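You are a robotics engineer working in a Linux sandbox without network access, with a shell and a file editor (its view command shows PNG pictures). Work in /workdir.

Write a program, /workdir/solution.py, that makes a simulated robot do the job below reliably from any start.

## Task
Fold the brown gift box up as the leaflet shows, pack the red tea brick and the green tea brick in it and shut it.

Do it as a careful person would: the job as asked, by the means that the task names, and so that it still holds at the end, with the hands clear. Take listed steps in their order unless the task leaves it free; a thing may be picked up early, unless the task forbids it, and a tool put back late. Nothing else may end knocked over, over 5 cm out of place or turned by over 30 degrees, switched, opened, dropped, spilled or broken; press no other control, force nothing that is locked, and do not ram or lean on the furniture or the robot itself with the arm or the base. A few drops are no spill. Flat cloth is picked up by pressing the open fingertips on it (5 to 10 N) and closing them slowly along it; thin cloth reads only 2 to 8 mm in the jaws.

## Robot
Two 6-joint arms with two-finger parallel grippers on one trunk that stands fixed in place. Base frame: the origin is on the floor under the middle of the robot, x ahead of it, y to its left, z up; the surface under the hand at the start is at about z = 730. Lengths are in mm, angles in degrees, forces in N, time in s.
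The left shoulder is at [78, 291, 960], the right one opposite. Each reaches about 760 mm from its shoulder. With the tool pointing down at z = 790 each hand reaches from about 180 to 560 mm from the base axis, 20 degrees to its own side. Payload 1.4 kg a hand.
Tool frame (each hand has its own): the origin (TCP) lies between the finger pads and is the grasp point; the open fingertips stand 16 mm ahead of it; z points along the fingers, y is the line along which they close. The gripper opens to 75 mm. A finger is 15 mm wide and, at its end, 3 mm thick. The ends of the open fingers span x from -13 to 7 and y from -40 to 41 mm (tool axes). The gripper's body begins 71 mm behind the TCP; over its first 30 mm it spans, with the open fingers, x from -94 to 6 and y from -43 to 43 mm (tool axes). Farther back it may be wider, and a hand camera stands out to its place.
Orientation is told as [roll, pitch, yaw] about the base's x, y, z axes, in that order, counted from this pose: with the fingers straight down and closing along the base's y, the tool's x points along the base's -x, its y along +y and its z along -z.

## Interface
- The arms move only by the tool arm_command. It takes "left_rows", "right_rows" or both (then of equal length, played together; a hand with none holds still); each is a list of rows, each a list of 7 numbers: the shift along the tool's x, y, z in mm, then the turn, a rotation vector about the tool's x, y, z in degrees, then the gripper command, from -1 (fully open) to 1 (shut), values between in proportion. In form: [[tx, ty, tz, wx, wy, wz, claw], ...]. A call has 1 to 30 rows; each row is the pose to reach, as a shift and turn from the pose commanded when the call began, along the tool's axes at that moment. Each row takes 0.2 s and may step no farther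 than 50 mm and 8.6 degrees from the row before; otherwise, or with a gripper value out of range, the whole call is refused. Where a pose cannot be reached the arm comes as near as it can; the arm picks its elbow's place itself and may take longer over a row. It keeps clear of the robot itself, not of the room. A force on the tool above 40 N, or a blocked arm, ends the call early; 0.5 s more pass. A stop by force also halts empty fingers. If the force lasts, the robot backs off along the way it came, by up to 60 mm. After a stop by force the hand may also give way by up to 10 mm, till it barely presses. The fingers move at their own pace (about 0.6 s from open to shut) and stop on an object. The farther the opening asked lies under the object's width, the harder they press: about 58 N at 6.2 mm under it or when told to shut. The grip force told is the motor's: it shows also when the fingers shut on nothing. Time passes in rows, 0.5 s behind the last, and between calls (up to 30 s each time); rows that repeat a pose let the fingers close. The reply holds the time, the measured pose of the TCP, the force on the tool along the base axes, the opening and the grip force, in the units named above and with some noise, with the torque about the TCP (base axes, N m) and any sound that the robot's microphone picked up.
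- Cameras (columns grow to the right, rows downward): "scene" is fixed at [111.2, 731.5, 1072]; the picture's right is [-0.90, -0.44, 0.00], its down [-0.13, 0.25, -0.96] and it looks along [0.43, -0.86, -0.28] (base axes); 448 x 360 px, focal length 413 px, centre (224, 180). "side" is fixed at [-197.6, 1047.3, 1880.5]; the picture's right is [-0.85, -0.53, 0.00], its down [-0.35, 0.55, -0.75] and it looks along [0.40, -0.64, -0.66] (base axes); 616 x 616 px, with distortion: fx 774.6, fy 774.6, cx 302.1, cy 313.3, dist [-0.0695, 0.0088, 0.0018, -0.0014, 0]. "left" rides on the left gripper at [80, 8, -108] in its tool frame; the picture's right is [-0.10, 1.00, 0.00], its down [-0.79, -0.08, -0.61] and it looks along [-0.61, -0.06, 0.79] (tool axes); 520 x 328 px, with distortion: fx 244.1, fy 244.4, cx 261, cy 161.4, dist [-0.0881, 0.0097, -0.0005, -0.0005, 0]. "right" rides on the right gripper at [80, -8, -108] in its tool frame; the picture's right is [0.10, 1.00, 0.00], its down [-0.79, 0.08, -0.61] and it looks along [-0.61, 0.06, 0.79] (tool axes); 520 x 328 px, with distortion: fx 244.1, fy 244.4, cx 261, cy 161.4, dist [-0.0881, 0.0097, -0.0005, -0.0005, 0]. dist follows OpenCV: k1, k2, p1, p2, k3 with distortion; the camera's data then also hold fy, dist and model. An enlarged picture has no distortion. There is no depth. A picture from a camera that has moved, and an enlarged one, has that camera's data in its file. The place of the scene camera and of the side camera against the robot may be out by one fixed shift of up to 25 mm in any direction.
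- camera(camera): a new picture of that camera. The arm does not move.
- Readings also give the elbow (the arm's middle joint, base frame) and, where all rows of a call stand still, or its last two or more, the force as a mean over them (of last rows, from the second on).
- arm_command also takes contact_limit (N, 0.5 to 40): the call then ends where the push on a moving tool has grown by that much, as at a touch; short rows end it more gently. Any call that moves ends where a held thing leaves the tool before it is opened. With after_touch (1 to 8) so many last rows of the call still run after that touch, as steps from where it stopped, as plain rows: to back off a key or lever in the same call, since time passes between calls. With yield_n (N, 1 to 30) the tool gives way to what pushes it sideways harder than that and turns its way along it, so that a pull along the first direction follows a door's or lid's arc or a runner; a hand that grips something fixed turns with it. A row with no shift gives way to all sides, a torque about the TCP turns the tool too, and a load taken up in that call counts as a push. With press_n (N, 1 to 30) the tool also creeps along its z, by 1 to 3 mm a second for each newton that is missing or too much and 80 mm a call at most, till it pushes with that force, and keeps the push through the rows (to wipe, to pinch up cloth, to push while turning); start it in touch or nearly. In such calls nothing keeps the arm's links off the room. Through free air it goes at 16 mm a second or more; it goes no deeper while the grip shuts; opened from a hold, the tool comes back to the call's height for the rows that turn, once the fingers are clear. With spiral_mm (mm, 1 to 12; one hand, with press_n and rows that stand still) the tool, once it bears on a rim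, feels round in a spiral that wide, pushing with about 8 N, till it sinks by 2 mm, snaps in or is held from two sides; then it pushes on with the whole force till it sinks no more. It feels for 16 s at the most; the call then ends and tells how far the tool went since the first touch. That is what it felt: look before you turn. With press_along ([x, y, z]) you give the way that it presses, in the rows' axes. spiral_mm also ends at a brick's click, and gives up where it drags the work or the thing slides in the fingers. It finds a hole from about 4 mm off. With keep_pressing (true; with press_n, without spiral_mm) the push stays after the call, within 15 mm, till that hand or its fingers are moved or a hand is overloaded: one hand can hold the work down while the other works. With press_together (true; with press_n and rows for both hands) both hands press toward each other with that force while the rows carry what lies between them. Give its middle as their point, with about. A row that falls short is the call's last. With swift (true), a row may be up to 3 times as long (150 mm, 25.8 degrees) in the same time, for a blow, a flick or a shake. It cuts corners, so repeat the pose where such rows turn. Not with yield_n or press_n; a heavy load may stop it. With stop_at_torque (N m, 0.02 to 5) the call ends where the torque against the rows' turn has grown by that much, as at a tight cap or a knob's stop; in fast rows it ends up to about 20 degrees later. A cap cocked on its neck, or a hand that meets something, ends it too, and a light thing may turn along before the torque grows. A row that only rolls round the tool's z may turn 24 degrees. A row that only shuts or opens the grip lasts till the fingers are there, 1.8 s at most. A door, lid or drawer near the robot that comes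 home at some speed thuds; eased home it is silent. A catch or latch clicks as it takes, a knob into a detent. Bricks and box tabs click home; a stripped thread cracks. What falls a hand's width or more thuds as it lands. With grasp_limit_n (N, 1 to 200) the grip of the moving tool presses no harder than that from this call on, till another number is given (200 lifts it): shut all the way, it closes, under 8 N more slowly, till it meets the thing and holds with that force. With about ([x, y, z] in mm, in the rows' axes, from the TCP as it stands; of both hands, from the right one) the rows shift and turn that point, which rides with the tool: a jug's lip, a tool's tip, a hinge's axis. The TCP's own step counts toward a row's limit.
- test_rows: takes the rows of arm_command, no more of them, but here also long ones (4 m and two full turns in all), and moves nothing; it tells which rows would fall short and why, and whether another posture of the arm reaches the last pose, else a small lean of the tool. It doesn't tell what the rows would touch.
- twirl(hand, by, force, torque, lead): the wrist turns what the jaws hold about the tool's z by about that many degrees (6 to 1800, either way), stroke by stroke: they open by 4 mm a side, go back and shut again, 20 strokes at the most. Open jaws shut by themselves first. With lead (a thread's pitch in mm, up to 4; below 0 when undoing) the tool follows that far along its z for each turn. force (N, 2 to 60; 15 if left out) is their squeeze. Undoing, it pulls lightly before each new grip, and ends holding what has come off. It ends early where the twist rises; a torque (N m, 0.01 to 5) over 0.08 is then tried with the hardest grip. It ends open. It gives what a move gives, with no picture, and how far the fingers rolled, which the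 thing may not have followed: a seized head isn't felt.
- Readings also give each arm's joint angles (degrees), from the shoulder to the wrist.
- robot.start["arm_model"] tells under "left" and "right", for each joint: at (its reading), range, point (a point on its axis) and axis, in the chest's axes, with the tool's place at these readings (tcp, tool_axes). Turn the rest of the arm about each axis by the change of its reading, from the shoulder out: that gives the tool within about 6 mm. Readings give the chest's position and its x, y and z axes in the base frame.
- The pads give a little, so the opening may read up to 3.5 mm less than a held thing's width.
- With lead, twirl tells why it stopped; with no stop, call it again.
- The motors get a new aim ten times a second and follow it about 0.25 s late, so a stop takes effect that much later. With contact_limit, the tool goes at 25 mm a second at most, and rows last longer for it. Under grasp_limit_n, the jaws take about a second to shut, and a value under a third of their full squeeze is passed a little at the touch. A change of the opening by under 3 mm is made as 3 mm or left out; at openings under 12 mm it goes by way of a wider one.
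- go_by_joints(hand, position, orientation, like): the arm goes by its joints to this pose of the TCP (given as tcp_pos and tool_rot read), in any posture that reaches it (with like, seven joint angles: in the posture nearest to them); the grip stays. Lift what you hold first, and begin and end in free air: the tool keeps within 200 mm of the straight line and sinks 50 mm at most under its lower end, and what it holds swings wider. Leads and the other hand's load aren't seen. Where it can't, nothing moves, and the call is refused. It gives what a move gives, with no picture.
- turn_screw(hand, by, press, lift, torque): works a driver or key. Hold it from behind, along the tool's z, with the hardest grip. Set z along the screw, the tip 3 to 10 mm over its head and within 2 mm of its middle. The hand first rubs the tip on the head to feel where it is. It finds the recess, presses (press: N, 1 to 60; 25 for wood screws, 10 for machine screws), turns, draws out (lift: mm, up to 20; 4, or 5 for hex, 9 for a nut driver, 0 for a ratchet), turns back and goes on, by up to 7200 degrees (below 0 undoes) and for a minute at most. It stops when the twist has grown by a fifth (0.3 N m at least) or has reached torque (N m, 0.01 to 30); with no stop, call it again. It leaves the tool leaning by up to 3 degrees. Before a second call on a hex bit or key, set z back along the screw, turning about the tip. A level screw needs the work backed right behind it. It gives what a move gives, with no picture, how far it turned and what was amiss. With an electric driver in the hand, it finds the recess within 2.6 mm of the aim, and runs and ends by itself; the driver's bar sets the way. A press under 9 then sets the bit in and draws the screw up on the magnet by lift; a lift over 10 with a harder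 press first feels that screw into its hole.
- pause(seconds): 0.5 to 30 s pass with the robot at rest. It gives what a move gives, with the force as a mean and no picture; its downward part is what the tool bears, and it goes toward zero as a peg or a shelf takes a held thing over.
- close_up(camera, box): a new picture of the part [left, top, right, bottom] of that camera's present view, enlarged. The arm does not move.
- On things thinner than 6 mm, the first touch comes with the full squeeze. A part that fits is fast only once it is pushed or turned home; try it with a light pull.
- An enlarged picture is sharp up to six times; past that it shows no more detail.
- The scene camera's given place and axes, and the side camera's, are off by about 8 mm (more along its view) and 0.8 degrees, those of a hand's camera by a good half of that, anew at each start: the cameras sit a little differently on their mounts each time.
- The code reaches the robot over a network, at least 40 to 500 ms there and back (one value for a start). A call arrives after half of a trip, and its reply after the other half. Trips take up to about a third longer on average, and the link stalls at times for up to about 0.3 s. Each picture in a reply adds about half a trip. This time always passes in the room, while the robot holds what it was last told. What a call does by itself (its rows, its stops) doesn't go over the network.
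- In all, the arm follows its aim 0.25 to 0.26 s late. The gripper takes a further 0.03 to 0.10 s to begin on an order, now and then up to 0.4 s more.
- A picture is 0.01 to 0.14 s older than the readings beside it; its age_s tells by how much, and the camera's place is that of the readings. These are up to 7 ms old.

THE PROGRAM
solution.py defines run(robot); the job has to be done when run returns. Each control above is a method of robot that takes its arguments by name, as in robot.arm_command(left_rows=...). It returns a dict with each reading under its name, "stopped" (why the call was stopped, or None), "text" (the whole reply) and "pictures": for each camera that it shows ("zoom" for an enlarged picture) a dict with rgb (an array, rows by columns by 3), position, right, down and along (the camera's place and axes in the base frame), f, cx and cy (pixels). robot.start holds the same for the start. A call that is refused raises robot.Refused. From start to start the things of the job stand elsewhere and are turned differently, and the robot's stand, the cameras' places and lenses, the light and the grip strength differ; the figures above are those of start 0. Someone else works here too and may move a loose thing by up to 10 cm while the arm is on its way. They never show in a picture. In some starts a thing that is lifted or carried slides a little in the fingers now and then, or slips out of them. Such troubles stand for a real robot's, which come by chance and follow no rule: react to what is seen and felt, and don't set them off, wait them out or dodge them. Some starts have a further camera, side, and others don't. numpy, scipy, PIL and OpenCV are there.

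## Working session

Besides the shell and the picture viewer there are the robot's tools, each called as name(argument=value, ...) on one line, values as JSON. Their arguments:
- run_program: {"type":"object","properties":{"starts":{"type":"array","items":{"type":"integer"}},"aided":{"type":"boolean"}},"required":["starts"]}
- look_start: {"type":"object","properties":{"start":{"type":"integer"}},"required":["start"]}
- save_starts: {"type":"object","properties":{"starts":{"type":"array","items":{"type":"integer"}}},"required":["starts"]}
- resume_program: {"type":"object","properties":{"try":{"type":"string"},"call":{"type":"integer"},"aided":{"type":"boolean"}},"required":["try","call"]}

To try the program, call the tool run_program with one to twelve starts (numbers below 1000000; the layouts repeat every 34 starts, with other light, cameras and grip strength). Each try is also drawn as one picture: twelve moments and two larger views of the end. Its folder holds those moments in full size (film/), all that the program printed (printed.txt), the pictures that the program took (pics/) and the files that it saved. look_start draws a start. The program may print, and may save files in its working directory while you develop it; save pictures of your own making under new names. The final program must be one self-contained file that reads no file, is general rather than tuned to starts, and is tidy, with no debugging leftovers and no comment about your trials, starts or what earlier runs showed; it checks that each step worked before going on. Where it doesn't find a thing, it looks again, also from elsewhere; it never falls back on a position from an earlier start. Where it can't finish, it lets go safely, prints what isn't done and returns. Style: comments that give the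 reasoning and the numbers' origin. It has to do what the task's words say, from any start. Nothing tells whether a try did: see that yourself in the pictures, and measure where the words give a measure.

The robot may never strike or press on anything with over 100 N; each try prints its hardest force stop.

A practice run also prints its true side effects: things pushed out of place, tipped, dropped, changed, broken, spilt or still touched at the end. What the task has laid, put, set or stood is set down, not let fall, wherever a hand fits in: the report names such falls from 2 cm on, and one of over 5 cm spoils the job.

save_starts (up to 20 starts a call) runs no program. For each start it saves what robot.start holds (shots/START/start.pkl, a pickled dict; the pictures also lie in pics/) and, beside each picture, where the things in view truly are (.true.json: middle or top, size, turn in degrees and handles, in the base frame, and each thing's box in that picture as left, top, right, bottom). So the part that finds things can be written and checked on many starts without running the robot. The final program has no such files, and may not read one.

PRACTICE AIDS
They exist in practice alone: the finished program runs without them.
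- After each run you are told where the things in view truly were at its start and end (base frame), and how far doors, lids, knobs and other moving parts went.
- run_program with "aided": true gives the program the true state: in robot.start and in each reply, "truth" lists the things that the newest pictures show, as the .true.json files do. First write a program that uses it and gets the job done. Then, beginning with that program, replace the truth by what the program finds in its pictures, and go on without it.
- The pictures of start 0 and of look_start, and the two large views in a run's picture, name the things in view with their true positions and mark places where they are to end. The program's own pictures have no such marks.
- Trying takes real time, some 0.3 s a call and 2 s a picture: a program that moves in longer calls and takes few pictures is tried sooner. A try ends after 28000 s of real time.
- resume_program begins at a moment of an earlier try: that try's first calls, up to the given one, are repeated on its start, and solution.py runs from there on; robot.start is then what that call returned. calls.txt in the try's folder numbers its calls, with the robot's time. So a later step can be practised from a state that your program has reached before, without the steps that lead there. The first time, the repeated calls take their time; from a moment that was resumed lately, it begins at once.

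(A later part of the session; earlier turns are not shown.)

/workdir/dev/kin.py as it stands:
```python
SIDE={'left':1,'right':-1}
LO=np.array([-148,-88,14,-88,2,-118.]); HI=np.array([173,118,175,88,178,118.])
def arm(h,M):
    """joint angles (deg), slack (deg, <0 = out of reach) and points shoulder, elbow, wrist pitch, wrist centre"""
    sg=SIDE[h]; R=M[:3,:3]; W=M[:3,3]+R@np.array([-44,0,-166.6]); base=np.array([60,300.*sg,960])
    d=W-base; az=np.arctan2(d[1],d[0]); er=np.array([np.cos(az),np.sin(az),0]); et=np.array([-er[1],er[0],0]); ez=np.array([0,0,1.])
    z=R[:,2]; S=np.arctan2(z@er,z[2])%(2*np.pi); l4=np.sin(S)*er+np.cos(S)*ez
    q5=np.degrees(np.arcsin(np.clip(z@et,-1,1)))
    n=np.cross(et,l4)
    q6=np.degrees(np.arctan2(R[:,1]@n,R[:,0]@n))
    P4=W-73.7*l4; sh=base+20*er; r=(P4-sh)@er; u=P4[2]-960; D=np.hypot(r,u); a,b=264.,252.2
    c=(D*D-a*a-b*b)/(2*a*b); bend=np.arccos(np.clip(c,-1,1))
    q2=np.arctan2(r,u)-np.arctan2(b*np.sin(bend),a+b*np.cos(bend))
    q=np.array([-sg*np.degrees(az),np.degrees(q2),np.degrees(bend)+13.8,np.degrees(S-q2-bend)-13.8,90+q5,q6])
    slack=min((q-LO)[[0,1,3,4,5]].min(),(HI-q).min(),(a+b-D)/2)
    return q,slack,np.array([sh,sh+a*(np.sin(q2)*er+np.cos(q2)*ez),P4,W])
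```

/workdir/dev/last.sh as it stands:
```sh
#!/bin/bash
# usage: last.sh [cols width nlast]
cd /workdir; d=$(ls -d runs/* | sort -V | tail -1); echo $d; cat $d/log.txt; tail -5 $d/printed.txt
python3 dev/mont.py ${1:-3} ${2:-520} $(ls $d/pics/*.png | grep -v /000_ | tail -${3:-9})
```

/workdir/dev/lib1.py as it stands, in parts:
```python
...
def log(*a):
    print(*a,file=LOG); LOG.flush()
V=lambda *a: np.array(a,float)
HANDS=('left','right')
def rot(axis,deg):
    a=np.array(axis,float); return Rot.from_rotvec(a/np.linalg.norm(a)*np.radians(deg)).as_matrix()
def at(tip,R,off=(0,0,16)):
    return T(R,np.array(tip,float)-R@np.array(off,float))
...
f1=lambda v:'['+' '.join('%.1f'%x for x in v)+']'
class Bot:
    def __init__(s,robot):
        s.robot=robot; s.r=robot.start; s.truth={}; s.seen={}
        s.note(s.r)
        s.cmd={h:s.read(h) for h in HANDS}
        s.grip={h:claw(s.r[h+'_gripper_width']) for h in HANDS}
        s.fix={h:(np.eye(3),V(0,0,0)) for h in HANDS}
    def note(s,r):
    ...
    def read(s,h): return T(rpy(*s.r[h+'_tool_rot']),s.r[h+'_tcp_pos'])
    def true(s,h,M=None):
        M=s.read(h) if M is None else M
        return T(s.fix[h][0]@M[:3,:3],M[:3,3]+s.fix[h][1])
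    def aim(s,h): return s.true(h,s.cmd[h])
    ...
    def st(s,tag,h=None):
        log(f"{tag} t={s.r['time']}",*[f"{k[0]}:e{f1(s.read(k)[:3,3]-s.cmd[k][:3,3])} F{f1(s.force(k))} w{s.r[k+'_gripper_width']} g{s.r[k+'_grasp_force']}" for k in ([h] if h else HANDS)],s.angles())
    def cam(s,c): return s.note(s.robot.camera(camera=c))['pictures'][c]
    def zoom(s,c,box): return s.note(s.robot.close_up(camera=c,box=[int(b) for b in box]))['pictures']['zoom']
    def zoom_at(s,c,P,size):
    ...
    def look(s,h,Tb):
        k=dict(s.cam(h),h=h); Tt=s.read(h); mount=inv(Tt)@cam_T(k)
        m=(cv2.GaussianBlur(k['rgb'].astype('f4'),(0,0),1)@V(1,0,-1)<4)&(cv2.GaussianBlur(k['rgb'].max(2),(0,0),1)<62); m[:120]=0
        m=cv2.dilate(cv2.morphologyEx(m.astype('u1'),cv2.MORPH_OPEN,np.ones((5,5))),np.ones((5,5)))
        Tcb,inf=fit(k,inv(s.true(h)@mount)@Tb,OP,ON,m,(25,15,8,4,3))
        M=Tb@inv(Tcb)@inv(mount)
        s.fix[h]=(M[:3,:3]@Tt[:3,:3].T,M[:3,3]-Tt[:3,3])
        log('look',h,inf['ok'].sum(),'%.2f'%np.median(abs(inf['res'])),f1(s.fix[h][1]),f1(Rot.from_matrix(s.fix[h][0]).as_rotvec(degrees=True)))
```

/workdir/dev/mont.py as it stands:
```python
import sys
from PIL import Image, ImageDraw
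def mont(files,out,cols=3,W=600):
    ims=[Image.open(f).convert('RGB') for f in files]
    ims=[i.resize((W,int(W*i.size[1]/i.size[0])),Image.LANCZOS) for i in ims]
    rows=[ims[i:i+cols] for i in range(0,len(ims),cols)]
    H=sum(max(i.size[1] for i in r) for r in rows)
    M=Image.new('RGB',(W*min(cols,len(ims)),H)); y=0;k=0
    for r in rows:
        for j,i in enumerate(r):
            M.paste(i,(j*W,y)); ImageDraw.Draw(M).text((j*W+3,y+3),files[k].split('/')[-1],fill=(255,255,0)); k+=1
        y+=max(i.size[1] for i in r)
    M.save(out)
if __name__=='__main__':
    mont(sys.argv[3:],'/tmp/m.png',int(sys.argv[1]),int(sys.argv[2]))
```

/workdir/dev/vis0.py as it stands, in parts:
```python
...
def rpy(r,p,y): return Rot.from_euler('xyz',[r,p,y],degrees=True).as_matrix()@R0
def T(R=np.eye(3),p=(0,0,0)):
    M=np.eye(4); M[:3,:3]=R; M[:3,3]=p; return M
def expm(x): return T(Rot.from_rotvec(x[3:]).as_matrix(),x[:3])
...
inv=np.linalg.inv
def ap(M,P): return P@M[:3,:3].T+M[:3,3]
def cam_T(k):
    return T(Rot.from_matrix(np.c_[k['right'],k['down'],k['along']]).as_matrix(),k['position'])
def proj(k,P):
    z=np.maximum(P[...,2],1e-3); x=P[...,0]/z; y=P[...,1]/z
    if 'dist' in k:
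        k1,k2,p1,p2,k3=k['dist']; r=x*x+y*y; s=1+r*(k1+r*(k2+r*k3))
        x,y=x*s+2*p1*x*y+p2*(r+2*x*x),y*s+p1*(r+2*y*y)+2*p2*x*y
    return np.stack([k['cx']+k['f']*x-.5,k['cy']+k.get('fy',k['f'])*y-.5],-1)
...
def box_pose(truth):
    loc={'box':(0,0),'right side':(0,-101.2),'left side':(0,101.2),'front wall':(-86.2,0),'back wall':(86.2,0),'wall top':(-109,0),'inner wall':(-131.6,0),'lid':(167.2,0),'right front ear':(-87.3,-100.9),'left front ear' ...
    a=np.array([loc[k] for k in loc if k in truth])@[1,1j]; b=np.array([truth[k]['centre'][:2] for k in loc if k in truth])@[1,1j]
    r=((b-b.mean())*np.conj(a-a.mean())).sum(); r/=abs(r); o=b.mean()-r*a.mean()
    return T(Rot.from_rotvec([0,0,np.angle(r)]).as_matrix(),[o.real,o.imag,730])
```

```bash
cd /workdir; cat > dev/tips.py <<'E'
def tip_edges(w):
    """silhouette of both finger ends as the hand camera sees them: points, tangents, and a point inside the finger"""
    P,D,I=[],[],[]
    for sg in (1,-1):
        c=np.array([(6.5,7.,-11),(6.5,2.7,14.6),(6.2,1.9,15.8),(6.2,0,15.6),(-6,0,15.6),(-20,0,0.6)])*[1,sg,1]+[0,sg*w/2,0]
        for i,n in ((0,14),(1,2),(2,6),(3,6),(4,8)):
            for t in (np.arange(n)+.5)/n:
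                P.append(c[i]+t*(c[i+1]-c[i])); D.append(c[i+1]-c[i]); I.append([0,sg*(w/2+.3),3.])
    return np.array(P),np.array(D)/np.linalg.norm(D,axis=1)[:,None],np.array(I)
def fit_tips(k,Tct,w):
    g=np.log(cv2.GaussianBlur(k['rgb'].astype('f4').mean(2),(0,0),1.)+10)
    gx,gy=cv2.Sobel(g,cv2.CV_32F,1,0)/8,cv2.Sobel(g,cv2.CV_32F,0,1)/8
    P,D,I=tip_edges(w); half=len(P)//2; seen=[]; score=[]
    u=proj(k,ap(Tct,P)); t=proj(k,ap(Tct,P+.1*D))-u; n=np.c_[t[:,1],-t[:,0]]; n/=np.linalg.norm(n,axis=1)[:,None]
    n*=np.sign(((u-proj(k,ap(Tct,I)))*n).sum(1))[:,None]
    for part in (slice(0,half),slice(half,None)):
        o=np.zeros(2)
        for reach,step in ((k['f']*.09,1.),(1.5,.1)):
            d=np.stack(np.meshgrid(*[np.arange(-reach,reach,step)]*2),-1).reshape(-1,2)+o
            S=(u[part][None]+d[:,None])[...,::-1].transpose(2,0,1)
            G=map_coordinates(gx,S,order=1)*n[part,0]+map_coordinates(gy,S,order=1)*n[part,1]
            G=(np.sign(G)*np.sqrt(abs(G))).mean(1); o=d[G.argmax()]
        seen.append(u[part].mean(0)+o); score.append(G.max())
    seen=np.array(seen); pivot=ap(Tct,P).mean(0)
    def moved(x): return T(p=pivot+x[:3])@expm(np.r_[0,0,0,0,0,x[3]])@T(p=-pivot)@Tct
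    from scipy.optimize import least_squares
    x=least_squares(lambda x:(proj(k,ap(moved(x),P)).reshape(2,half,2).mean(1)-seen).ravel(),np.zeros(4)).x
    return moved(x),min(score),x
E
cat > /tmp/a.py <<'E'
import sys,pickle,json,glob; sys.path.insert(0,'dev')
from vis0 import *
exec(open('dev/tips.py').read())
ims=[]
for s in (0,3,21):
    D=pickle.load(open(f'runs/008_start{s}/cal.pkl','rb'))
    for h in ('left','right'):
        for o in D['out']:
            if o['h']==h and o['r'][h+'_gripper_width']>20 and o['zoom']:
                k=o['pic']; r=o['r']; w=r[h+'_gripper_width']; Tt=T(rpy(*r[h+'_tool_rot']),r[h+'_tcp_pos']); Tc=inv(cam_T(k))@Tt
                M,sc,x=fit_tips(k,Tc,w); print(s,h,w,'%.2f'%sc,x[:3],'%.2f'%np.degrees(x[3]))
                if w>60:
                    im=cv2.resize(np.clip(k['rgb']*1.5,0,255).astype('u1'),None,fx=3,fy=3,interpolation=cv2.INTER_CUBIC); U=(proj(k,ap(M,tip_edges(w)[0]))+.5)*3-.5
                    for u in U: cv2.circle(im,tuple(int(round(v)) for v in u),2,(255,255,0),-1)
                    im=cv2.copyMakeBorder(im,200,200,200,200,0)
                    for q in (U[18],U[54]): ims.append(im[int(q[1])+170:int(q[1])+470,int(q[0])+70:int(q[0])+330])
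cv2.imwrite('/tmp/m.png',np.vstack([np.hstack(ims[:6]),np.hstack(ims[6:])])[...,::-1])
E
python3 /tmp/a.py
```

```text
0 left 75.0 0.35 [-3.9  -1.88 -6.69] 0.26
0 left 37.9 0.24 [-3.73 -1.83 -7.26] 0.82
0 right 75.0 0.52 [ 1.74 -1.54 -1.49] -0.02
0 right 37.9 0.51 [ 1.83 -1.54 -2.36] -0.09
3 left 75.0 0.50 [ 0.64 -3.82 -0.12] 0.07
3 left 38.0 0.44 [ 0.59 -3.8  -0.91] 0.21
3 right 75.0 0.52 [-1.82  0.42  0.29] -0.26
3 right 38.0 0.50 [-1.84  0.44 -0.34] -0.05
21 left 74.9 0.45 [ 1.19 -0.42  0.85] -0.05
21 left 38.1 0.37 [0.98 0.02 0.85] -0.00
21 right 74.9 0.46 [ 4.56  0.55 -3.55] -0.29
21 right 38.1 0.47 [ 4.53  0.51 -3.37] -0.53
```

View /tmp/m.png

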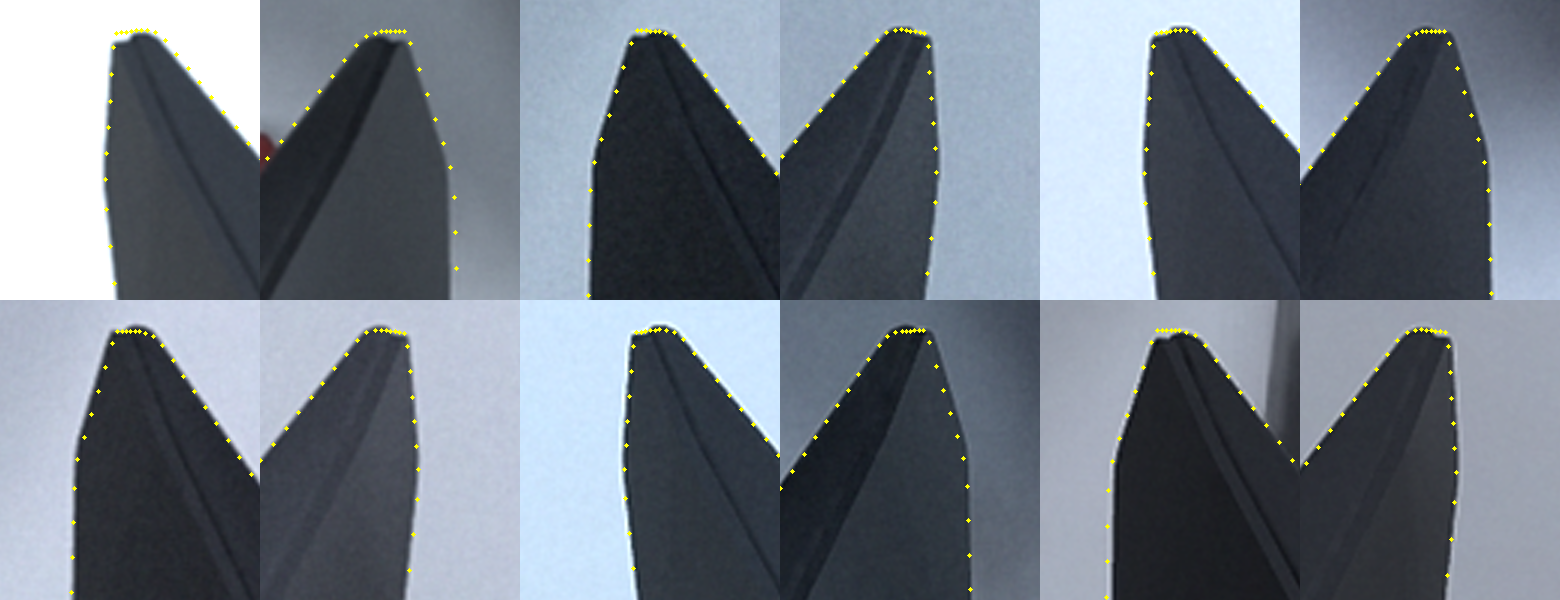

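```bash
cd /workdir; cat >> dev/kin.py <<'E'
def chain(h,q):
    """tool pose, and the joints' axes and points, for joint angles as arm() gives them"""
    sg=SIDE[h]; q=np.radians(q); az=-sg*q[0]; base=np.array([60,300.*sg,960])
    er=np.array([np.cos(az),np.sin(az),0]); et=np.array([-er[1],er[0],0]); ez=np.array([0,0,1.])
    d=lambda a: np.sin(a)*er+np.cos(a)*ez
    sh=base+20*er; el=sh+264*d(q[1]); P4=el+252.2*d(q[1]+q[2]-np.radians(13.8)); l4=d(q[1]+q[2]+q[3]); W=P4+73.7*l4
    n=np.cross(et,l4); z=np.sin(q[4])*l4-np.cos(q[4])*et; m=np.cross(z,n)
    x=np.cos(q[5])*n-np.sin(q[5])*m; R=np.c_[x,np.cross(z,x),z]
    return T(R,W-R@np.array([-44,0,-166.6])),np.array([-sg*ez,et,et,et,-n,-z]),np.array([base,sh,el,P4,W,W])
E
cat > /tmp/a.py <<'E'
import sys,pickle,json,glob; sys.path.insert(0,'dev')
from vis0 import *
exec(open('dev/kin.py').read())
D=pickle.load(open('runs/011_start26/data.pkl','rb')); h='right'
X=[];Y=[]
for d in D:
    r=d['r']; M=T(rpy(*r[h+'_tool_rot']),r[h+'_tcp_pos']); q=arm(h,M)[0]; qc=arm(h,d['cmd'][h])[0]
    M2,ax,pt=chain(h,q); assert abs(M2-M).max()<.1
    for i in range(6):
        e=np.zeros(6); e[i]=.01; dM=chain(h,q+e)[0]; assert abs((dM[:3,3]-M2[:3,3])/np.radians(.01)-np.cross(ax[i],M2[:3,3]-pt[i])).max()<.5,i
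    F=np.array(r.get(h+'_mean force',r[h+'_ft_force'])); Tq=np.array(r[h+'_torque'])
    tau=np.array([ax[i]@(np.cross((M[:3,3]-pt[i])/1000,F)+Tq) for i in range(6)])
    print(r['time'],q-qc,tau)
E
python3 /tmp/a.py
```

```text
2.8 [ 0.18 -0.   -0.26  0.5   0.33  0.73] [0.16 0.09 0.47 0.39 0.08 0.07]
5.0 [ 0.12 -0.57  0.59 -0.56  0.2   0.46] [-0.01  0.29  0.55  0.38 -0.03  0.1 ]
7.2 [-0.04 -0.59  0.76 -0.21  0.59  0.48] [-0.01  0.32  0.69  0.52  0.02  0.13]
8.9 [-0.07 -0.35  0.34 -0.07  0.58  0.37] [-0.01  0.13  0.53  0.47 -0.02  0.07]
11.2 [-0.11 -1.1  -0.19  1.35  0.61  0.31] [-0.02  0.61  0.87  0.54 -0.03  0.04]
12.2 [ 0.07 -0.16 -0.25  0.44  0.39  0.22] [-0.04 -1.23 -0.08  0.54  0.14  0.13]
13.9 [ 0.18 -0.43  0.21 -0.73  0.27 -0.21] [ 0.15 -2.92 -2.21 -0.52  0.18 -0.12]
15.2 [ 0.16 -0.93  0.03  0.01  0.35 -0.19] [-0.04 -3.92 -1.74  0.52  0.04  0.08]
16.9 [ 0.19 -0.63 -0.55  0.64  0.17 -1.25] [-0.2  -6.06 -3.5  -0.09  0.33 -0.19]
18.4 [ 0.21 -0.59 -0.56  0.69  0.44 -1.27] [-0.57 -5.16 -2.79 -0.02  0.36 -0.17]
20.1 [ 0.19 -0.47 -0.71  0.74  0.93 -1.6 ] [-0.66 -4.99 -3.04 -0.44  0.45 -0.27]
21.5 [ 0.12 -0.71 -0.   -0.3   1.41 -1.7 ] [-0.61 -4.36 -2.03 -0.15  0.65 -0.25]
23.2 [ 0.2  -0.66  0.27 -1.14  1.52 -1.81] [-0.81 -3.46 -1.65 -0.33  0.59 -0.23]
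24.7 [ 0.28 -0.82  0.22 -1.22  1.19 -1.19] [ 0.56 -2.12 -1.1  -0.36  0.78 -0.26]
26.8 [ 0.13 -0.16  0.49 -2.06  0.95 -0.38] [ 0.3  -0.46 -0.4  -0.16  0.2  -0.05]
29.8 [ 0.17 -0.62  0.51 -0.84 -0.24  0.39] [ 0.01 -0.48  0.11  0.35  0.04  0.06]
30.9 [ 0.14 -1.04  0.23  0.23 -0.26  0.12] [-0.09 -2.97 -1.25  0.5  -0.    0.08]
33.2 [ 0.2  -0.66 -0.49  0.08  0.26 -0.43] [ 0.18 -5.35 -3.03  0.03  0.3  -0.02]
35.1 [ 0.05 -0.7  -0.45  0.19  0.43 -0.58] [ 0.17 -4.78 -2.64  0.06  0.34 -0.04]
36.6 [ 0.12 -0.45 -0.9   0.39  0.43 -0.65] [ 0.15 -5.86 -3.45 -0.08  0.4  -0.12]
38.1 [ 0.1  -0.83 -0.2  -0.3   0.6  -0.84] [ 0.23 -5.42 -3.03  0.    0.46 -0.11]
39.5 [ 0.25 -0.79 -0.31 -0.21  0.47 -0.88] [ 0.17 -5.88 -3.62 -0.29  0.43 -0.17]
41.0 [ 0.28 -0.6  -0.59  0.02  0.49 -1.01] [ 0.11 -5.95 -3.68 -0.3   0.45 -0.11]
42.5 [ 0.29 -0.63 -0.57  0.03  0.5  -1.12] [ 0.06 -5.42 -3.12 -0.09  0.41 -0.1 ]
45.0 [ 0.01 -0.54  0.51 -0.84  0.22  0.05] [ 0.12 -0.19  0.3   0.39  0.1   0.02]
46.8 [ 0.29  0.08  0.61 -0.72 -0.18 -0.03] [ 0.01  0.04 -0.03 -0.06  0.02 -0.01]
```

```bash
cd /workdir; cat >> dev/kin.py <<'E'
STIFF=np.array([250,400,200,25,25,8.5])
def loaded(h,M,p,F):
    """the pose to command so that the soft arm rests at M while its point p pushes with F"""
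    q=arm(h,M)[0]; M0,ax,pt=chain(h,q)
    tau=(ax*np.cross((np.array(p)-pt)/1000,F)).sum(1)
    return chain(h,q+np.degrees(tau/STIFF))[0]@inv(M0)@M
E
python3 - <<'E'
s=open('/workdir/dev/lib1.py').read()
s=s.replace("mount=inv(Tt)@cam_T(k)","mount=inv(Tt)@cam_T(k)@inv(s.delta[h])")
s=s.replace("        s.fix={h","        s.delta={h:np.eye(4) for h in HANDS}\n        s.fix={h")
s+='''    def calibrate(s,h):
        k=s.zoom(h,[150,70,370,209]); Tct=inv(cam_T(k))@s.read(h)
        M,sc,x=fit_tips(k,Tct,s.r[h+'_gripper_width']); s.delta[h]=M@inv(Tct); log('cal',h,'%.2f'%sc,f1(x[:3]))
'''
open('/workdir/dev/lib1.py','w').write(s)
E
cat > dev/e6.py <<'E'
def pinch(b,h,Tb,F,L,a,rho,flip=0,press=12,grip=7,lean=0,name=''):
    # F: crease frame in box coords: origin on crease, +y toward the inside, z up
    G=Tb@F
    go=lambda way,**k: b.go(**{h:way},**k)
    R=rpy(0,0,180*flip); sg=-1 if flip else 1
    def pose(r,w,z,dy=0,f=0):
        M=G@at((0,a+dy,z),rot((1,0,0),-r)@rot((0,1,0),lean)@R,(0,sg*w/2,16))
        return (loaded(h,M,ap(G,V(0,a,0)),V(0,0,-f)),w)
    def tip(tag):
        b.st(tag,h); M=inv(G)@b.true(h); log('   tip',f1(ap(M,V(0,sg*b.r[h+'_gripper_width']/2,16))),'roll %.1f'%np.degrees(np.arctan2(-M[1,2],-M[2,2])))
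    w=75
    go([pose(0,w,70)],hold=2); b.look(h,Tb)
    go([pose(-2.5,w,14)],hold=3); b.look(h,Tb)
    go([pose(-2.5,w,10)],hold=3)
    e=(inv(G)@b.true(h))[1,3]-(inv(G)@pose(-2.5,w,10)[0])[1,3]; log('lateral err',e)
    go([pose(-2.5,w,-10,-e)],step=3,contact_limit=4); tip('touch')
    z0=ap(inv(G)@b.aim(h),V(0,sg*w/2,16))[2]+1
    go([pose(-2.5,w,z0,-e,press*.7)],hold=1); tip('press'); b.look(h,Tb); tip('press'); z0=3
    M=pose(-2.5,a+L,z0,0,press*.7)[0]
    go([(M,a+L-8)],hold=4,grasp_limit_n=grip); tip('shut'); b.zoom_at(h,ap(G,V(0,-10,0)),130)
    a2=b.r[h+'_gripper_width']-L; log('a',a2)
    for r in np.arange(7.5,rho+1,7.5):
        rr=np.radians(r); wr=a2*np.cos(rr)+np.sqrt(L*L-(a2*np.sin(rr))**2); w=wr-5
        go([(pose(r,wr,z0,0,press)[0],w)],turn=3,hold=1); tip(f'roll{r} w{wr:.1f}')
        if r in(15,30,45): b.zoom_at(h,ap(G,V(0,-10,10)),130)
    go([pose(r,wr,z0,0,4),pose(r,75,z0,0,4)],hold=4); tip('open')
    go([pose(0,75,z0,0,4)],turn=5,hold=1); tip('back')
    go([pose(0,75,z0,0,press)],turn=5,hold=1); b.zoom_at(h,ap(G,V(0,-10,10)),130)
    for w in (56,50,44,38,32,26,20,15):
        go([pose(0,w,z0,0,press)],hold=3,step=5,grasp_limit_n=12); tip(f'close{w}')
    b.zoom_at(h,ap(G,V(0,-10,10)),130)
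    go([pose(0,50,z0,0,4)],hold=4,step=5); b.st('open',h)
    go([pose(0,50,80)],hold=2); b.st('up',h)
def run(robot):
    b=Bot(robot); Tb=box_pose(b.truth); h='right'
    b.go(left=(T(rpy(0,0,0),(300,330,900)),75),right=(Tb@at((0,0,120),rpy(0,0,0)),75),hold=2); b.calibrate(h); b.look(h,Tb)
    pinch(b,h,Tb,T(rot((0,0,1),180),(0,81.5,0)),39.4,28,45,flip=1)
    b.cam('scene')
E
cat > dev/mk.sh <<'E'
cd /workdir; cat dev/vis0.py dev/kin.py dev/tips.py dev/lib1.py "${@/#/dev/}" > solution.py; python3 -m py_compile solution.py
E
chmod +x dev/mk.sh; dev/mk.sh e6.py
```

```text
(no output)
```

run_program(starts=[26], aided=true)

```text
start 26: the program ran to its end; ended at 47 s after 38 calls; force stops 0; side effects: none; picture: runs/012_start26/film.png
truly, at the start (base frame, mm): brown gift box middle [340.0, -69.0, 731.0], turned -95.0 degrees; red tea brick middle [376.0, 121.0, 741.0], turned -142.0 degrees; brown gift box inside top [341.0, -70.0, 733.0], turned -95.0 degrees; green tea brick middle [397.0, -292.0, 741.0], turned 48.0 degrees; brown gift box right side middle [330.0, -170.0, 731.0], turned to 0.0 degrees (shut 90.0, open 0.0); brown gift box right back ear middle [416.0, -178.0, 731.0], turned to 0.0 degrees (shut 90.0, open 0.0); brown gift box right front ear middle [243.0, -162.0, 731.0], turned to -0.0 degrees (shut 90.0, open 0.0); brown gift box right lid wing middle [500.0, -176.0, 731.0], turned to 0.0 degrees (shut 90.0, open 0.0); brown gift box back wall middle [425.0, -77.0, 731.0], turned to -0.0 degrees (shut 90.0, open 0.0); brown gift box front wall middle [254.0, -62.0, 731.0], turned to -0.0 degrees (shut 90.0, open 0.0); brown gift box lid middle [506.0, -85.0, 731.0], turned to 0.0 degrees (shut 90.0,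 open 0.0); brown gift box wall top middle [231.0, -59.0, 731.0], turned to -0.0 degrees (shut 90.0, open 0.0); brown gift box inner wall middle [208.0, -57.0, 731.0], turned to 0.0 degrees (shut 90.0, open 0.0); brown gift box lid flap middle [582.0, -92.0, 731.0], turned to 0.0 degrees (shut 90.0, open 0.0); brown gift box left side middle [349.0, 31.0, 731.0], turned to 0.0 degrees (shut 90.0, open 0.0); brown gift box left back ear middle [434.0, 23.0, 731.0], turned to 0.0 degrees (shut 90.0, open 0.0)
truly, at the end (base frame, mm): brown gift box middle [340.0, -79.0, 731.0], turned -96.0 degrees; red tea brick middle [376.0, 121.0, 741.0], turned -142.0 degrees; brown gift box inside top [342.0, -79.0, 733.0], turned -96.0 degrees; green tea brick middle [397.0, -292.0, 741.0], turned 48.0 degrees; brown gift box left side middle [351.0, 21.0, 733.0], turned to 5.0 degrees (shut 90.0, open 0.0); brown gift box left front ear middle [264.0, 30.0, 733.0], turned to 0.0 degrees (shut 90.0, open 0.0); brown gift box left back ear middle [436.0, 12.0, 733.0], turned to 0.1 degrees (shut 90.0, open 0.0); brown gift box front wall middle [254.0, -70.0, 732.0], turned to 0.2 degrees (shut 90.0, open 0.0); brown gift box back wall middle [426.0, -88.0, 732.0], turned to 0.0 degrees (shut 90.0, open 0.0); brown gift box wall top middle [232.0, -68.0, 732.0], turned to -0.0 degrees (shut 90.0, open 0.0); brown gift box inner wall middle [209.0, -65.0, 732.0], turned to -0.0 degrees (shut 90.0, open 0.0); brown gift box left lid wing middle [519.0, -6.0, 732.0], turned to 0.0 degrees (shut 90.0, open 0.0); brown gift box right side middle [330.0, -180.0, 732.0], turned to 0.2 degrees (shut 90.0, open 0.0); brown gift box lid middle [507.0, -97.0, 732.0], turned to -0.0 degrees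 (shut 90.0, open 0.0); brown gift box right front ear middle [243.0, -170.0, 732.0], turned to 0.3 degrees (shut 90.0, open 0.0); brown gift box right back ear middle [415.0, -189.0, 732.0], turned to 0.2 degrees (shut 90.0, open 0.0)
truly, parts that move: brown gift box right side turns from 90 (shut) to 0 (open) degrees: 0 at the start, 0 to 0.2 on the way, 0.2 at the end; brown gift box right back ear turns from 90 (shut) to 0 (open) degrees: 0 at the start, 0 to 0.2 on the way, 0.2 at the end; brown gift box right front ear turns from 90 (shut) to 0 (open) degrees: -0 at the start, -0 to 0.3 on the way, 0.3 at the end; brown gift box right lid wing turns from 90 (shut) to 0 (open) degrees: 0 at the start, 0 to 0 on the way, 0 at the end; brown gift box back wall turns from 90 (shut) to 0 (open) degrees: -0 at the start, -0 to 0.2 on the way, 0 at the end; brown gift box front wall turns from 90 (shut) to 0 (open) degrees: -0 at the start, -0 to 0.2 on the way, 0.2 at the end; brown gift box lid turns from 90 (shut) to 0 (open) degrees: 0 at the start, -0.1 to 0 on the way, -0 at the end; brown gift box wall top turns from 90 (shut) to 0 (open) degrees: -0 at the start, -0 to -0 on the way, -0 at the end
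```

```bash
cd /workdir; dev/last.sh 3 520 9
```

```text
runs/012_start26
cal right 0.31 [-3.1 2.7 -4.9]
look right 152 0.09 [-1.8 1.2 -0.2] [0.8 -1.1 4.9]
look right 153 0.12 [-1.9 1.4 -0.8] [1.1 -1.1 4.9]
look right 76 0.06 [-1.0 -0.3 -0.4] [1.4 -0.8 4.8]
lateral err -0.011298047336815387
  # []
touch t=11.2 r:e[0.0 0.0 0.0] F[-0.1 -0.7 1.5] w74.9 g0.1 box[340.0 -69.0 731.0] y-95.0 t0 
   tip [1.1 28.1 5.7] roll -2.1
press t=12.2 r:e[-2.3 -0.0 3.9] F[-0.4 -2.3 7.5] w74.8 g0.1 box[340.0 -69.0 731.0] y-95.0 t0 
   tip [1.2 27.2 5.0] roll -2.2
look right 60 0.10 [-1.3 -0.6 0.2] [1.4 -0.7 4.8]
press t=12.2 r:e[-2.3 -0.0 3.9] F[-0.4 -2.3 7.5] w74.8 g0.1 box[340.0 -69.0 731.0] y-95.0 t0 
   tip [1.6 27.6 5.6] roll -2.3
shut t=14.2 r:e[-1.5 2.8 6.6] F[1.6 1.1 11.2] w61.3 g4.1 box[339.0 -67.0 731.0] y-95.0 t0 
   tip [0.8 21.6 3.7] roll -1.8
a 21.9
roll7.5 w61.0 t=15.9 r:e[1.8 8.5 7.9] F[0.2 2.8 11.7] w56.4 g9.1 box[339.0 -69.0 731.0] y-96.0 t0 LS=14
   tip [0.0 21.1 3.4] roll 8.0
roll15.0 w60.1 t=17.4 r:e[3.1 11.3 8.1] F[1.1 2.3 13.4] w54.5 g0.1 box[339.0 -69.0 731.0] y-96.0 t0 LS=4
   tip [0.3 20.8 3.5] roll 15.4
roll22.5 w58.7 t=19.2 r:e[4.5 14.3 9.9] F[2.3 1.7 10.9] w54.3 g0.0 box[339.0 -69.0 731.0] y-96.0 t0 LS=4
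   tip [0.4 20.6 4.0] roll 23.2
roll30.0 w56.8 t=20.7 r:e[5.3 15.4 11.0] F[1.5 0.4 8.7] w50.8 g0.0 box[339.0 -69.0 731.0] y-96.0 t0 LS=4
   tip [0.4 20.2 4.2] roll 31.1
roll37.5 w54.5 t=22.4 r:e[5.9 16.4 13.8] F[0.9 3.1 6.9] w50.7 g0.0 box[339.0 -69.0 731.0] y-96.0 t0 LS=4
   tip [0.2 21.0 4.9] roll 38.6
roll45.0 w51.7 t=23.9 r:e[5.1 12.4 14.7] F[-0.8 2.4 6.9] w47.2 g0.1 box[339.0 -73.0 731.0] y-96.0 t0 LS=4
   tip [0.1 25.2 4.9] roll 45.0
open t=26.0 r:e[-0.2 7.8 8.0] F[0.7 0.2 5.2] w74.3 g0.1 box[339.0 -73.0 731.0] y-96.0 t0 LS=4
   tip [2.0 22.6 5.9] roll 46.6
back t=28.7 r:e[3.4 7.3 4.8] F[-0.2 -0.2 6.0] w74.5 g0.1 box[343.0 -69.0 731.0] y-96.0 t0 LS=4
   tip [-3.5 19.6 4.1] roll 1.9
close56 t=32.4 r:e[4.1 8.8 8.2] F[1.9 2.5 15.4] w56.8 g9.8 box[342.0 -68.0 731.0] y-96.0 t0 LS=5
   tip [-4.0 19.8 2.9] roll 1.6
close50 t=33.8 r:e[4.5 11.4 8.3] F[2.4 4.0 16.7] w56.7 g9.7 box[342.0 -68.0 731.0] y-96.0 t0 LS=6
   tip [-4.1 20.3 2.9] roll 2.1
close44 t=35.3 r:e[5.1 14.1 8.9] F[2.0 4.7 16.1] w56.6 g9.1 box[342.0 -68.0 731.0] y-96.0 t0 LS=7
   tip [-4.2 20.6 3.2] roll 2.8
close38 t=36.7 r:e[5.0 16.6 9.0] F[0.5 3.8 15.2] w56.6 g9.3 box[342.0 -68.0 731.0] y-96.0 t0 LS=8
   tip [-3.8 21.3 3.0] roll 3.3
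close32 t=38.2 r:e[5.5 19.2 9.0] F[1.6 6.0 16.8] w56.6 g9.0 box[342.0 -69.0 731.0] y-96.0 t0 LS=8
   tip [-3.8 21.9 3.0] roll 3.6
close26 t=39.7 r:e[5.9 21.6 9.0] F[1.3 6.1 16.6] w56.4 g8.9 box[342.0 -69.0 731.0] y-96.0 t0 LS=9
   tip [-3.8 22.6 2.7] roll 4.1
close20 t=41.1 r:e[6.2 22.5 9.2] F[0.9 5.4 13.7] w51.4 g7.3 box[341.0 -74.0 731.0] y-97.0 t0 LS=9
   tip [-3.8 22.2 3.0] roll 4.5
close15 t=42.6 r:e[6.5 24.2 9.4] F[1.3 6.4 16.0] w51.2 g7.0 box[341.0 -74.0 731.0] y-97.0 t0 LS=9
   tip [-3.8 23.2 3.0] roll 4.8
open t=45.3 r:e[3.2 9.3 4.3] F[-0.3 0.4 6.2] w50.8 g4.4 box[341.0 -75.0 731.0] y-97.0 t0 LS=5
up t=47.2 r:e[-1.0 1.6 -4.3] F[0.5 0.4 -0.6] w50.0 g0.1 box[340.0 -79.0 731.0] y-96.0 t0 LS=5
```

View /tmp/m.png

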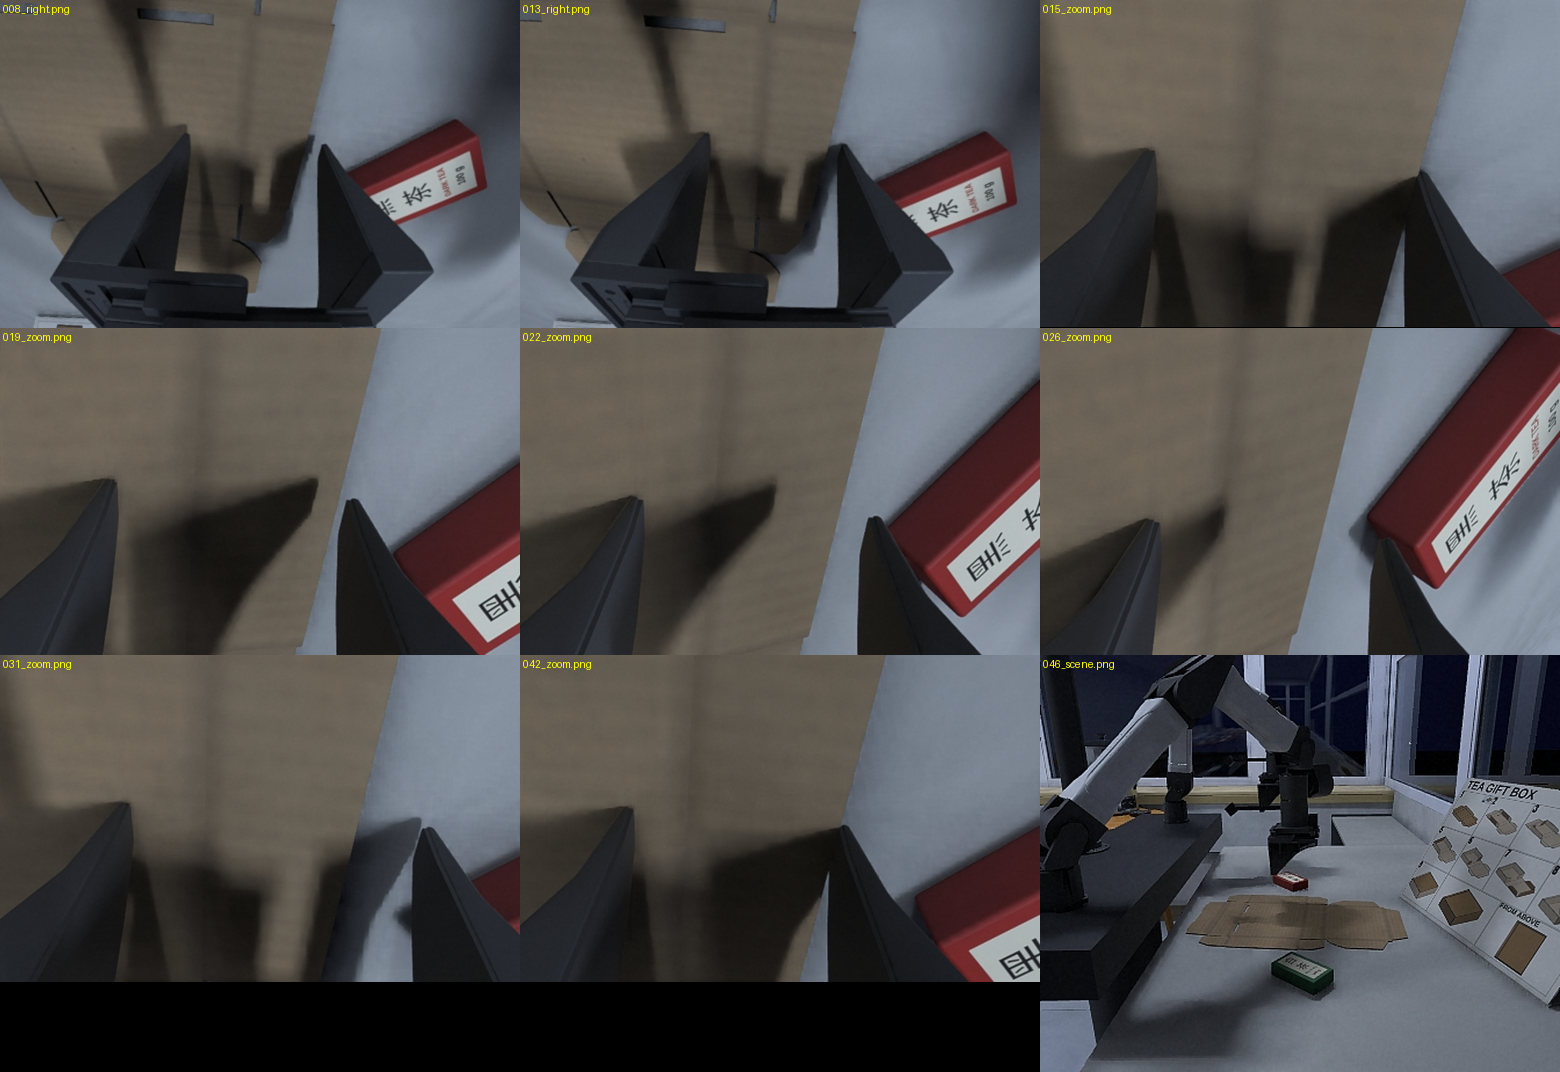

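```bash
cd /workdir; cat > dev/e7.py <<'E'
class Fold:
    def __init__(s,b,h,F,L,flip=0,lean=0):
        s.b,s.h,s.F,s.L,s.flip,s.lean=b,h,F,L,flip,lean; s.sg=-1 if flip else 1; s.upd()
    def upd(s): s.Tb=box_pose_now(s.b); s.G=s.Tb@s.F
    def R(s,r): return rot((1,0,0),-r)@rot((0,1,0),s.lean)@rpy(0,0,180*s.flip)
    def go(s,way,**k): return s.b.go(**{s.h:way},**k)
    def pose(s,a,r,w,z,f=0):
        M=s.G@at((0,a,z),s.R(r),(0,s.sg*w/2,16))
        return loaded(s.h,M,ap(s.G,V(0,a,0)),V(0,0,-f))
    def tip(s,tag):
        b,h=s.b,s.h; b.st(tag,h); M=inv(s.G)@b.true(h); log('   tip',f1(ap(M,V(0,s.sg*b.r[h+'_gripper_width']/2,16))),'roll %.1f'%np.degrees(np.arctan2(-M[1,2],-M[2,2])))
    def pic(s): s.b.zoom_at(s.h,ap(s.G,V(0,-10,10)),130)
    def pinch(s,a,th,rho,press=12,grip=7,look=False):
        L=s.L; s.upd(); t=np.radians(th); wc=a+L*np.cos(t); hh=L*np.sin(t); w=min(75,wc+8); r0=-np.degrees(3.4/w) if th<5 else 0
        s.go([(s.pose(a,r0,w,14),w)],hold=3)
        if look: s.b.look(s.h,s.Tb); s.go([(s.pose(a,r0,w,10),w)],hold=2)
        s.go([s.pose(a,r0,w,-10)],step=3,contact_limit=4); s.tip('touch')
        z0=ap(inv(s.G)@s.b.true(s.h),V(0,s.sg*w/2,16))[2]-.5
        s.go([s.pose(a,r0,w,z0,press*.6)],hold=1)
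        s.go([(s.pose(a,r0,wc,z0,press*.6),wc-8)],hold=4,grasp_limit_n=grip); s.tip('shut')
        a2=max(0,s.b.r[s.h+'_gripper_width']+2-L*np.cos(t)); log('a',a2)
        for r in np.arange(7.5,rho+1,7.5):
            rr=np.radians(r); wr=a2*np.cos(rr)+np.sqrt(max(0,L*L-(hh+a2*np.sin(rr))**2)); w=wr-7
            s.go([(s.pose(a2,r,wr,z0,press),w)],turn=3,hold=1); s.tip(f'roll{r} w{wr:.1f}')
        s.pic()
        s.go([(s.pose(a2,r,wr,z0,press*.5),wr),(s.pose(a2,r*.5,wr+8,z0,press*.5),wr+8),(s.pose(a2,0,min(75,wc+10),z0,3),min(75,wc+10)),s.pose(a2,0,min(75,wc+10),z0+8)],turn=4,hold=1); s.tip('open')
    def squeeze(s,a,th,press=12):
        L=s.L; s.upd(); wc=a+L*np.cos(np.radians(th)); w=wc+10
        s.go([(s.pose(a,0,w,12),w)],hold=3)
        s.go([s.pose(a,0,w,-10)],step=3,contact_limit=4); s.tip('touch')
        z0=ap(inv(s.G)@s.b.true(s.h),V(0,s.sg*w/2,16))[2]-.5
        for w in np.arange(wc-3,a+2,-7):
            s.go([(s.pose(a,0,w,z0,press),w)],hold=3,grasp_limit_n=10); s.tip(f'close{w:.0f}')
        s.pic()
        s.go([(s.pose(a,0,wc+10,z0,3),wc+10),s.pose(a,0,wc+10,z0+8)],hold=2); s.tip('open')
    def face(s,th,to,d=12):
        s.upd(); e=min(90,max(th,65)); 
        def P(e,d,off=0): 
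            u=V(0,-np.cos(np.radians(e)),np.sin(np.radians(e))); n=V(0,u[2],-u[1])
            return s.G@at(V(0,0,1.4)+d*u+off*n,s.R(e-90))
        off=-(s.L+d)/2*np.sin(np.radians(e-th))
        s.go([(s.pose(15,0,60,55),60),(P(e,60,off),30),P(e,d+3,off)],hold=2); s.tip('astride')
        s.go([(P(e,d,0),0)],hold=5,grasp_limit_n=25,step=2); s.tip('grasp'); s.pic()
        for q in (90,100,to): s.go([P(x,d) for x in np.linspace(e,q,4)[1:]],hold=2,turn=4); e=q; s.tip(f'to{q}')
        s.pic()
        s.go([P(x,d) for x in np.linspace(e,90,4)[1:]],hold=1,turn=4); s.go([(P(90,d),24)],hold=4); s.tip('open'); s.go([P(90,80)],hold=2); s.tip('up')
def box_pose_now(b):
    t=b.truth['box']; y=t['yaw']+90
    if not hasattr(b,'y0'): b.T0=box_pose(b.truth); b.y0=(t['yaw'],V(*t['centre']))
    M=T(rot((0,0,1),t['yaw']-b.y0[0])@b.T0[:3,:3],b.T0[:3,3]+(V(*t['centre'])-b.y0[1])*[1,1,0]); return M
def run(robot):
    b=Bot(robot); Tb=box_pose_now(b); h='right'
    b.go(left=(T(rpy(0,0,0),(300,330,900)),75),right=(Tb@at((0,0,120),rpy(0,0,0)),75),hold=2); b.calibrate(h); b.look(h,Tb)
    f=Fold(b,h,T(rot((0,0,1),180),(0,81.5,0)),39.4,flip=1); ang=lambda k:b.truth[k]['now']
    f.pinch(7,0,30,look=True); f.pinch(26,ang('left side'),30); f.squeeze(20,ang('left side')); f.face(ang('left side'),109)
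    f=Fold(b,h,T(np.eye(3),(0,-81.5,0)),39.4)
    f.go([f.pose(7,0,55,80)]); f.pinch(7,0,30); f.pinch(26,ang('right side'),30); f.face(ang('right side'),109)
    b.cam('scene')
E
dev/mk.sh e7.py
```

```text
(no output)
```

run_program(starts=[26], aided=true)

```text
start 26: the program ran to its end; ended at 120 s after 76 calls; force stops 1, the hardest at 40 N; side effects: none; picture: runs/013_start26/film.png
truly, at the start (base frame, mm): brown gift box middle [340.0, -69.0, 731.0], turned -95.0 degrees; red tea brick middle [376.0, 121.0, 741.0], turned -142.0 degrees; brown gift box inside top [341.0, -70.0, 733.0], turned -95.0 degrees; green tea brick middle [397.0, -292.0, 741.0], turned 48.0 degrees; brown gift box right side middle [330.0, -170.0, 731.0], turned to 0.0 degrees (shut 90.0, open 0.0); brown gift box right back ear middle [416.0, -178.0, 731.0], turned to 0.0 degrees (shut 90.0, open 0.0); brown gift box right front ear middle [243.0, -162.0, 731.0], turned to -0.0 degrees (shut 90.0, open 0.0); brown gift box right lid wing middle [500.0, -176.0, 731.0], turned to 0.0 degrees (shut 90.0, open 0.0); brown gift box back wall middle [425.0, -77.0, 731.0], turned to -0.0 degrees (shut 90.0, open 0.0); brown gift box front wall middle [254.0, -62.0, 731.0], turned to -0.0 degrees (shut 90.0, open 0.0); brown gift box lid middle [506.0, -85.0, 731.0], turned to 0.0 degrees (shut 90.0, open 0.0); brown gift box wall top middle [231.0, -59.0, 731.0], turned to -0.0 degrees (shut 90.0, open 0.0); brown gift box inner wall middle [208.0, -57.0, 731.0], turned to 0.0 degrees (shut 90.0, open 0.0); brown gift box lid flap middle [582.0, -92.0, 731.0], turned to 0.0 degrees (shut 90.0, open 0.0); brown gift box left side middle [349.0,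 31.0, 731.0], turned to 0.0 degrees (shut 90.0, open 0.0); brown gift box left back ear middle [434.0, 23.0, 731.0], turned to 0.0 degrees (shut 90.0, open 0.0)
truly, at the end (base frame, mm): brown gift box middle [337.0, -90.0, 732.0], turned -97.0 degrees; red tea brick middle [376.0, 121.0, 741.0], turned -142.0 degrees; brown gift box inside top [339.0, -90.0, 733.0], turned -97.0 degrees; green tea brick middle [397.0, -292.0, 741.0], turned 48.0 degrees; brown gift box right side middle [326.0, -191.0, 732.0], turned to 0.8 degrees (shut 90.0, open 0.0); brown gift box right back ear middle [411.0, -200.0, 732.0], turned to 0.4 degrees (shut 90.0, open 0.0); brown gift box right front ear middle [239.0, -180.0, 732.0], turned to 0.4 degrees (shut 90.0, open 0.0); brown gift box front wall middle [252.0, -80.0, 732.0], turned to 0.2 degrees (shut 90.0, open 0.0); brown gift box back wall middle [423.0, -100.0, 732.0], turned to 0.0 degrees (shut 90.0, open 0.0); brown gift box wall top middle [229.0, -78.0, 732.0], turned to -0.0 degrees (shut 90.0, open 0.0); brown gift box inner wall middle [207.0, -75.0, 732.0], turned to -0.0 degrees (shut 90.0, open 0.0); brown gift box right lid wing middle [496.0, -200.0, 732.0], turned to 0.0 degrees (shut 90.0, open 0.0); brown gift box left side middle [349.0, 10.0, 732.0], turned to 0.2 degrees (shut 90.0, open 0.0); brown gift box lid middle [504.0, -109.0, 732.0], turned to -0.0 degrees (shut 90.0, open 0.0); brown gift box left back ear middle [434.0, 0.0, 732.0], turned to 0.2 degrees (shut 90.0, open 0.0); brown gift box left front ear middle [262.0, 20.0, 732.0], turned to 0.0 degrees (shut 90.0, open 0.0)
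truly, parts that move: brown gift box right side turns from 90 (shut) to 0 (open) degrees: 0 at the start, 0 to 10.7 on the way, 0.8 at the end; brown gift box right back ear turns from 90 (shut) to 0 (open) degrees: 0 at the start, 0 to 0.4 on the way, 0.4 at the end; brown gift box right front ear turns from 90 (shut) to 0 (open) degrees: -0 at the start, -0 to 0.4 on the way, 0.4 at the end; brown gift box right lid wing turns from 90 (shut) to 0 (open) degrees: 0 at the start, 0 to 0 on the way, 0 at the end; brown gift box back wall turns from 90 (shut) to 0 (open) degrees: -0 at the start, -0 to 0.1 on the way, 0 at the end; brown gift box front wall turns from 90 (shut) to 0 (open) degrees: -0 at the start, -0 to 0.3 on the way, 0.2 at the end; brown gift box lid turns from 90 (shut) to 0 (open) degrees: 0 at the start, -0.1 to 0 on the way, -0 at the end; brown gift box wall top turns from 90 (shut) to 0 (open) degrees: -0 at the start, -0 to -0 on the way, -0 at the end
```

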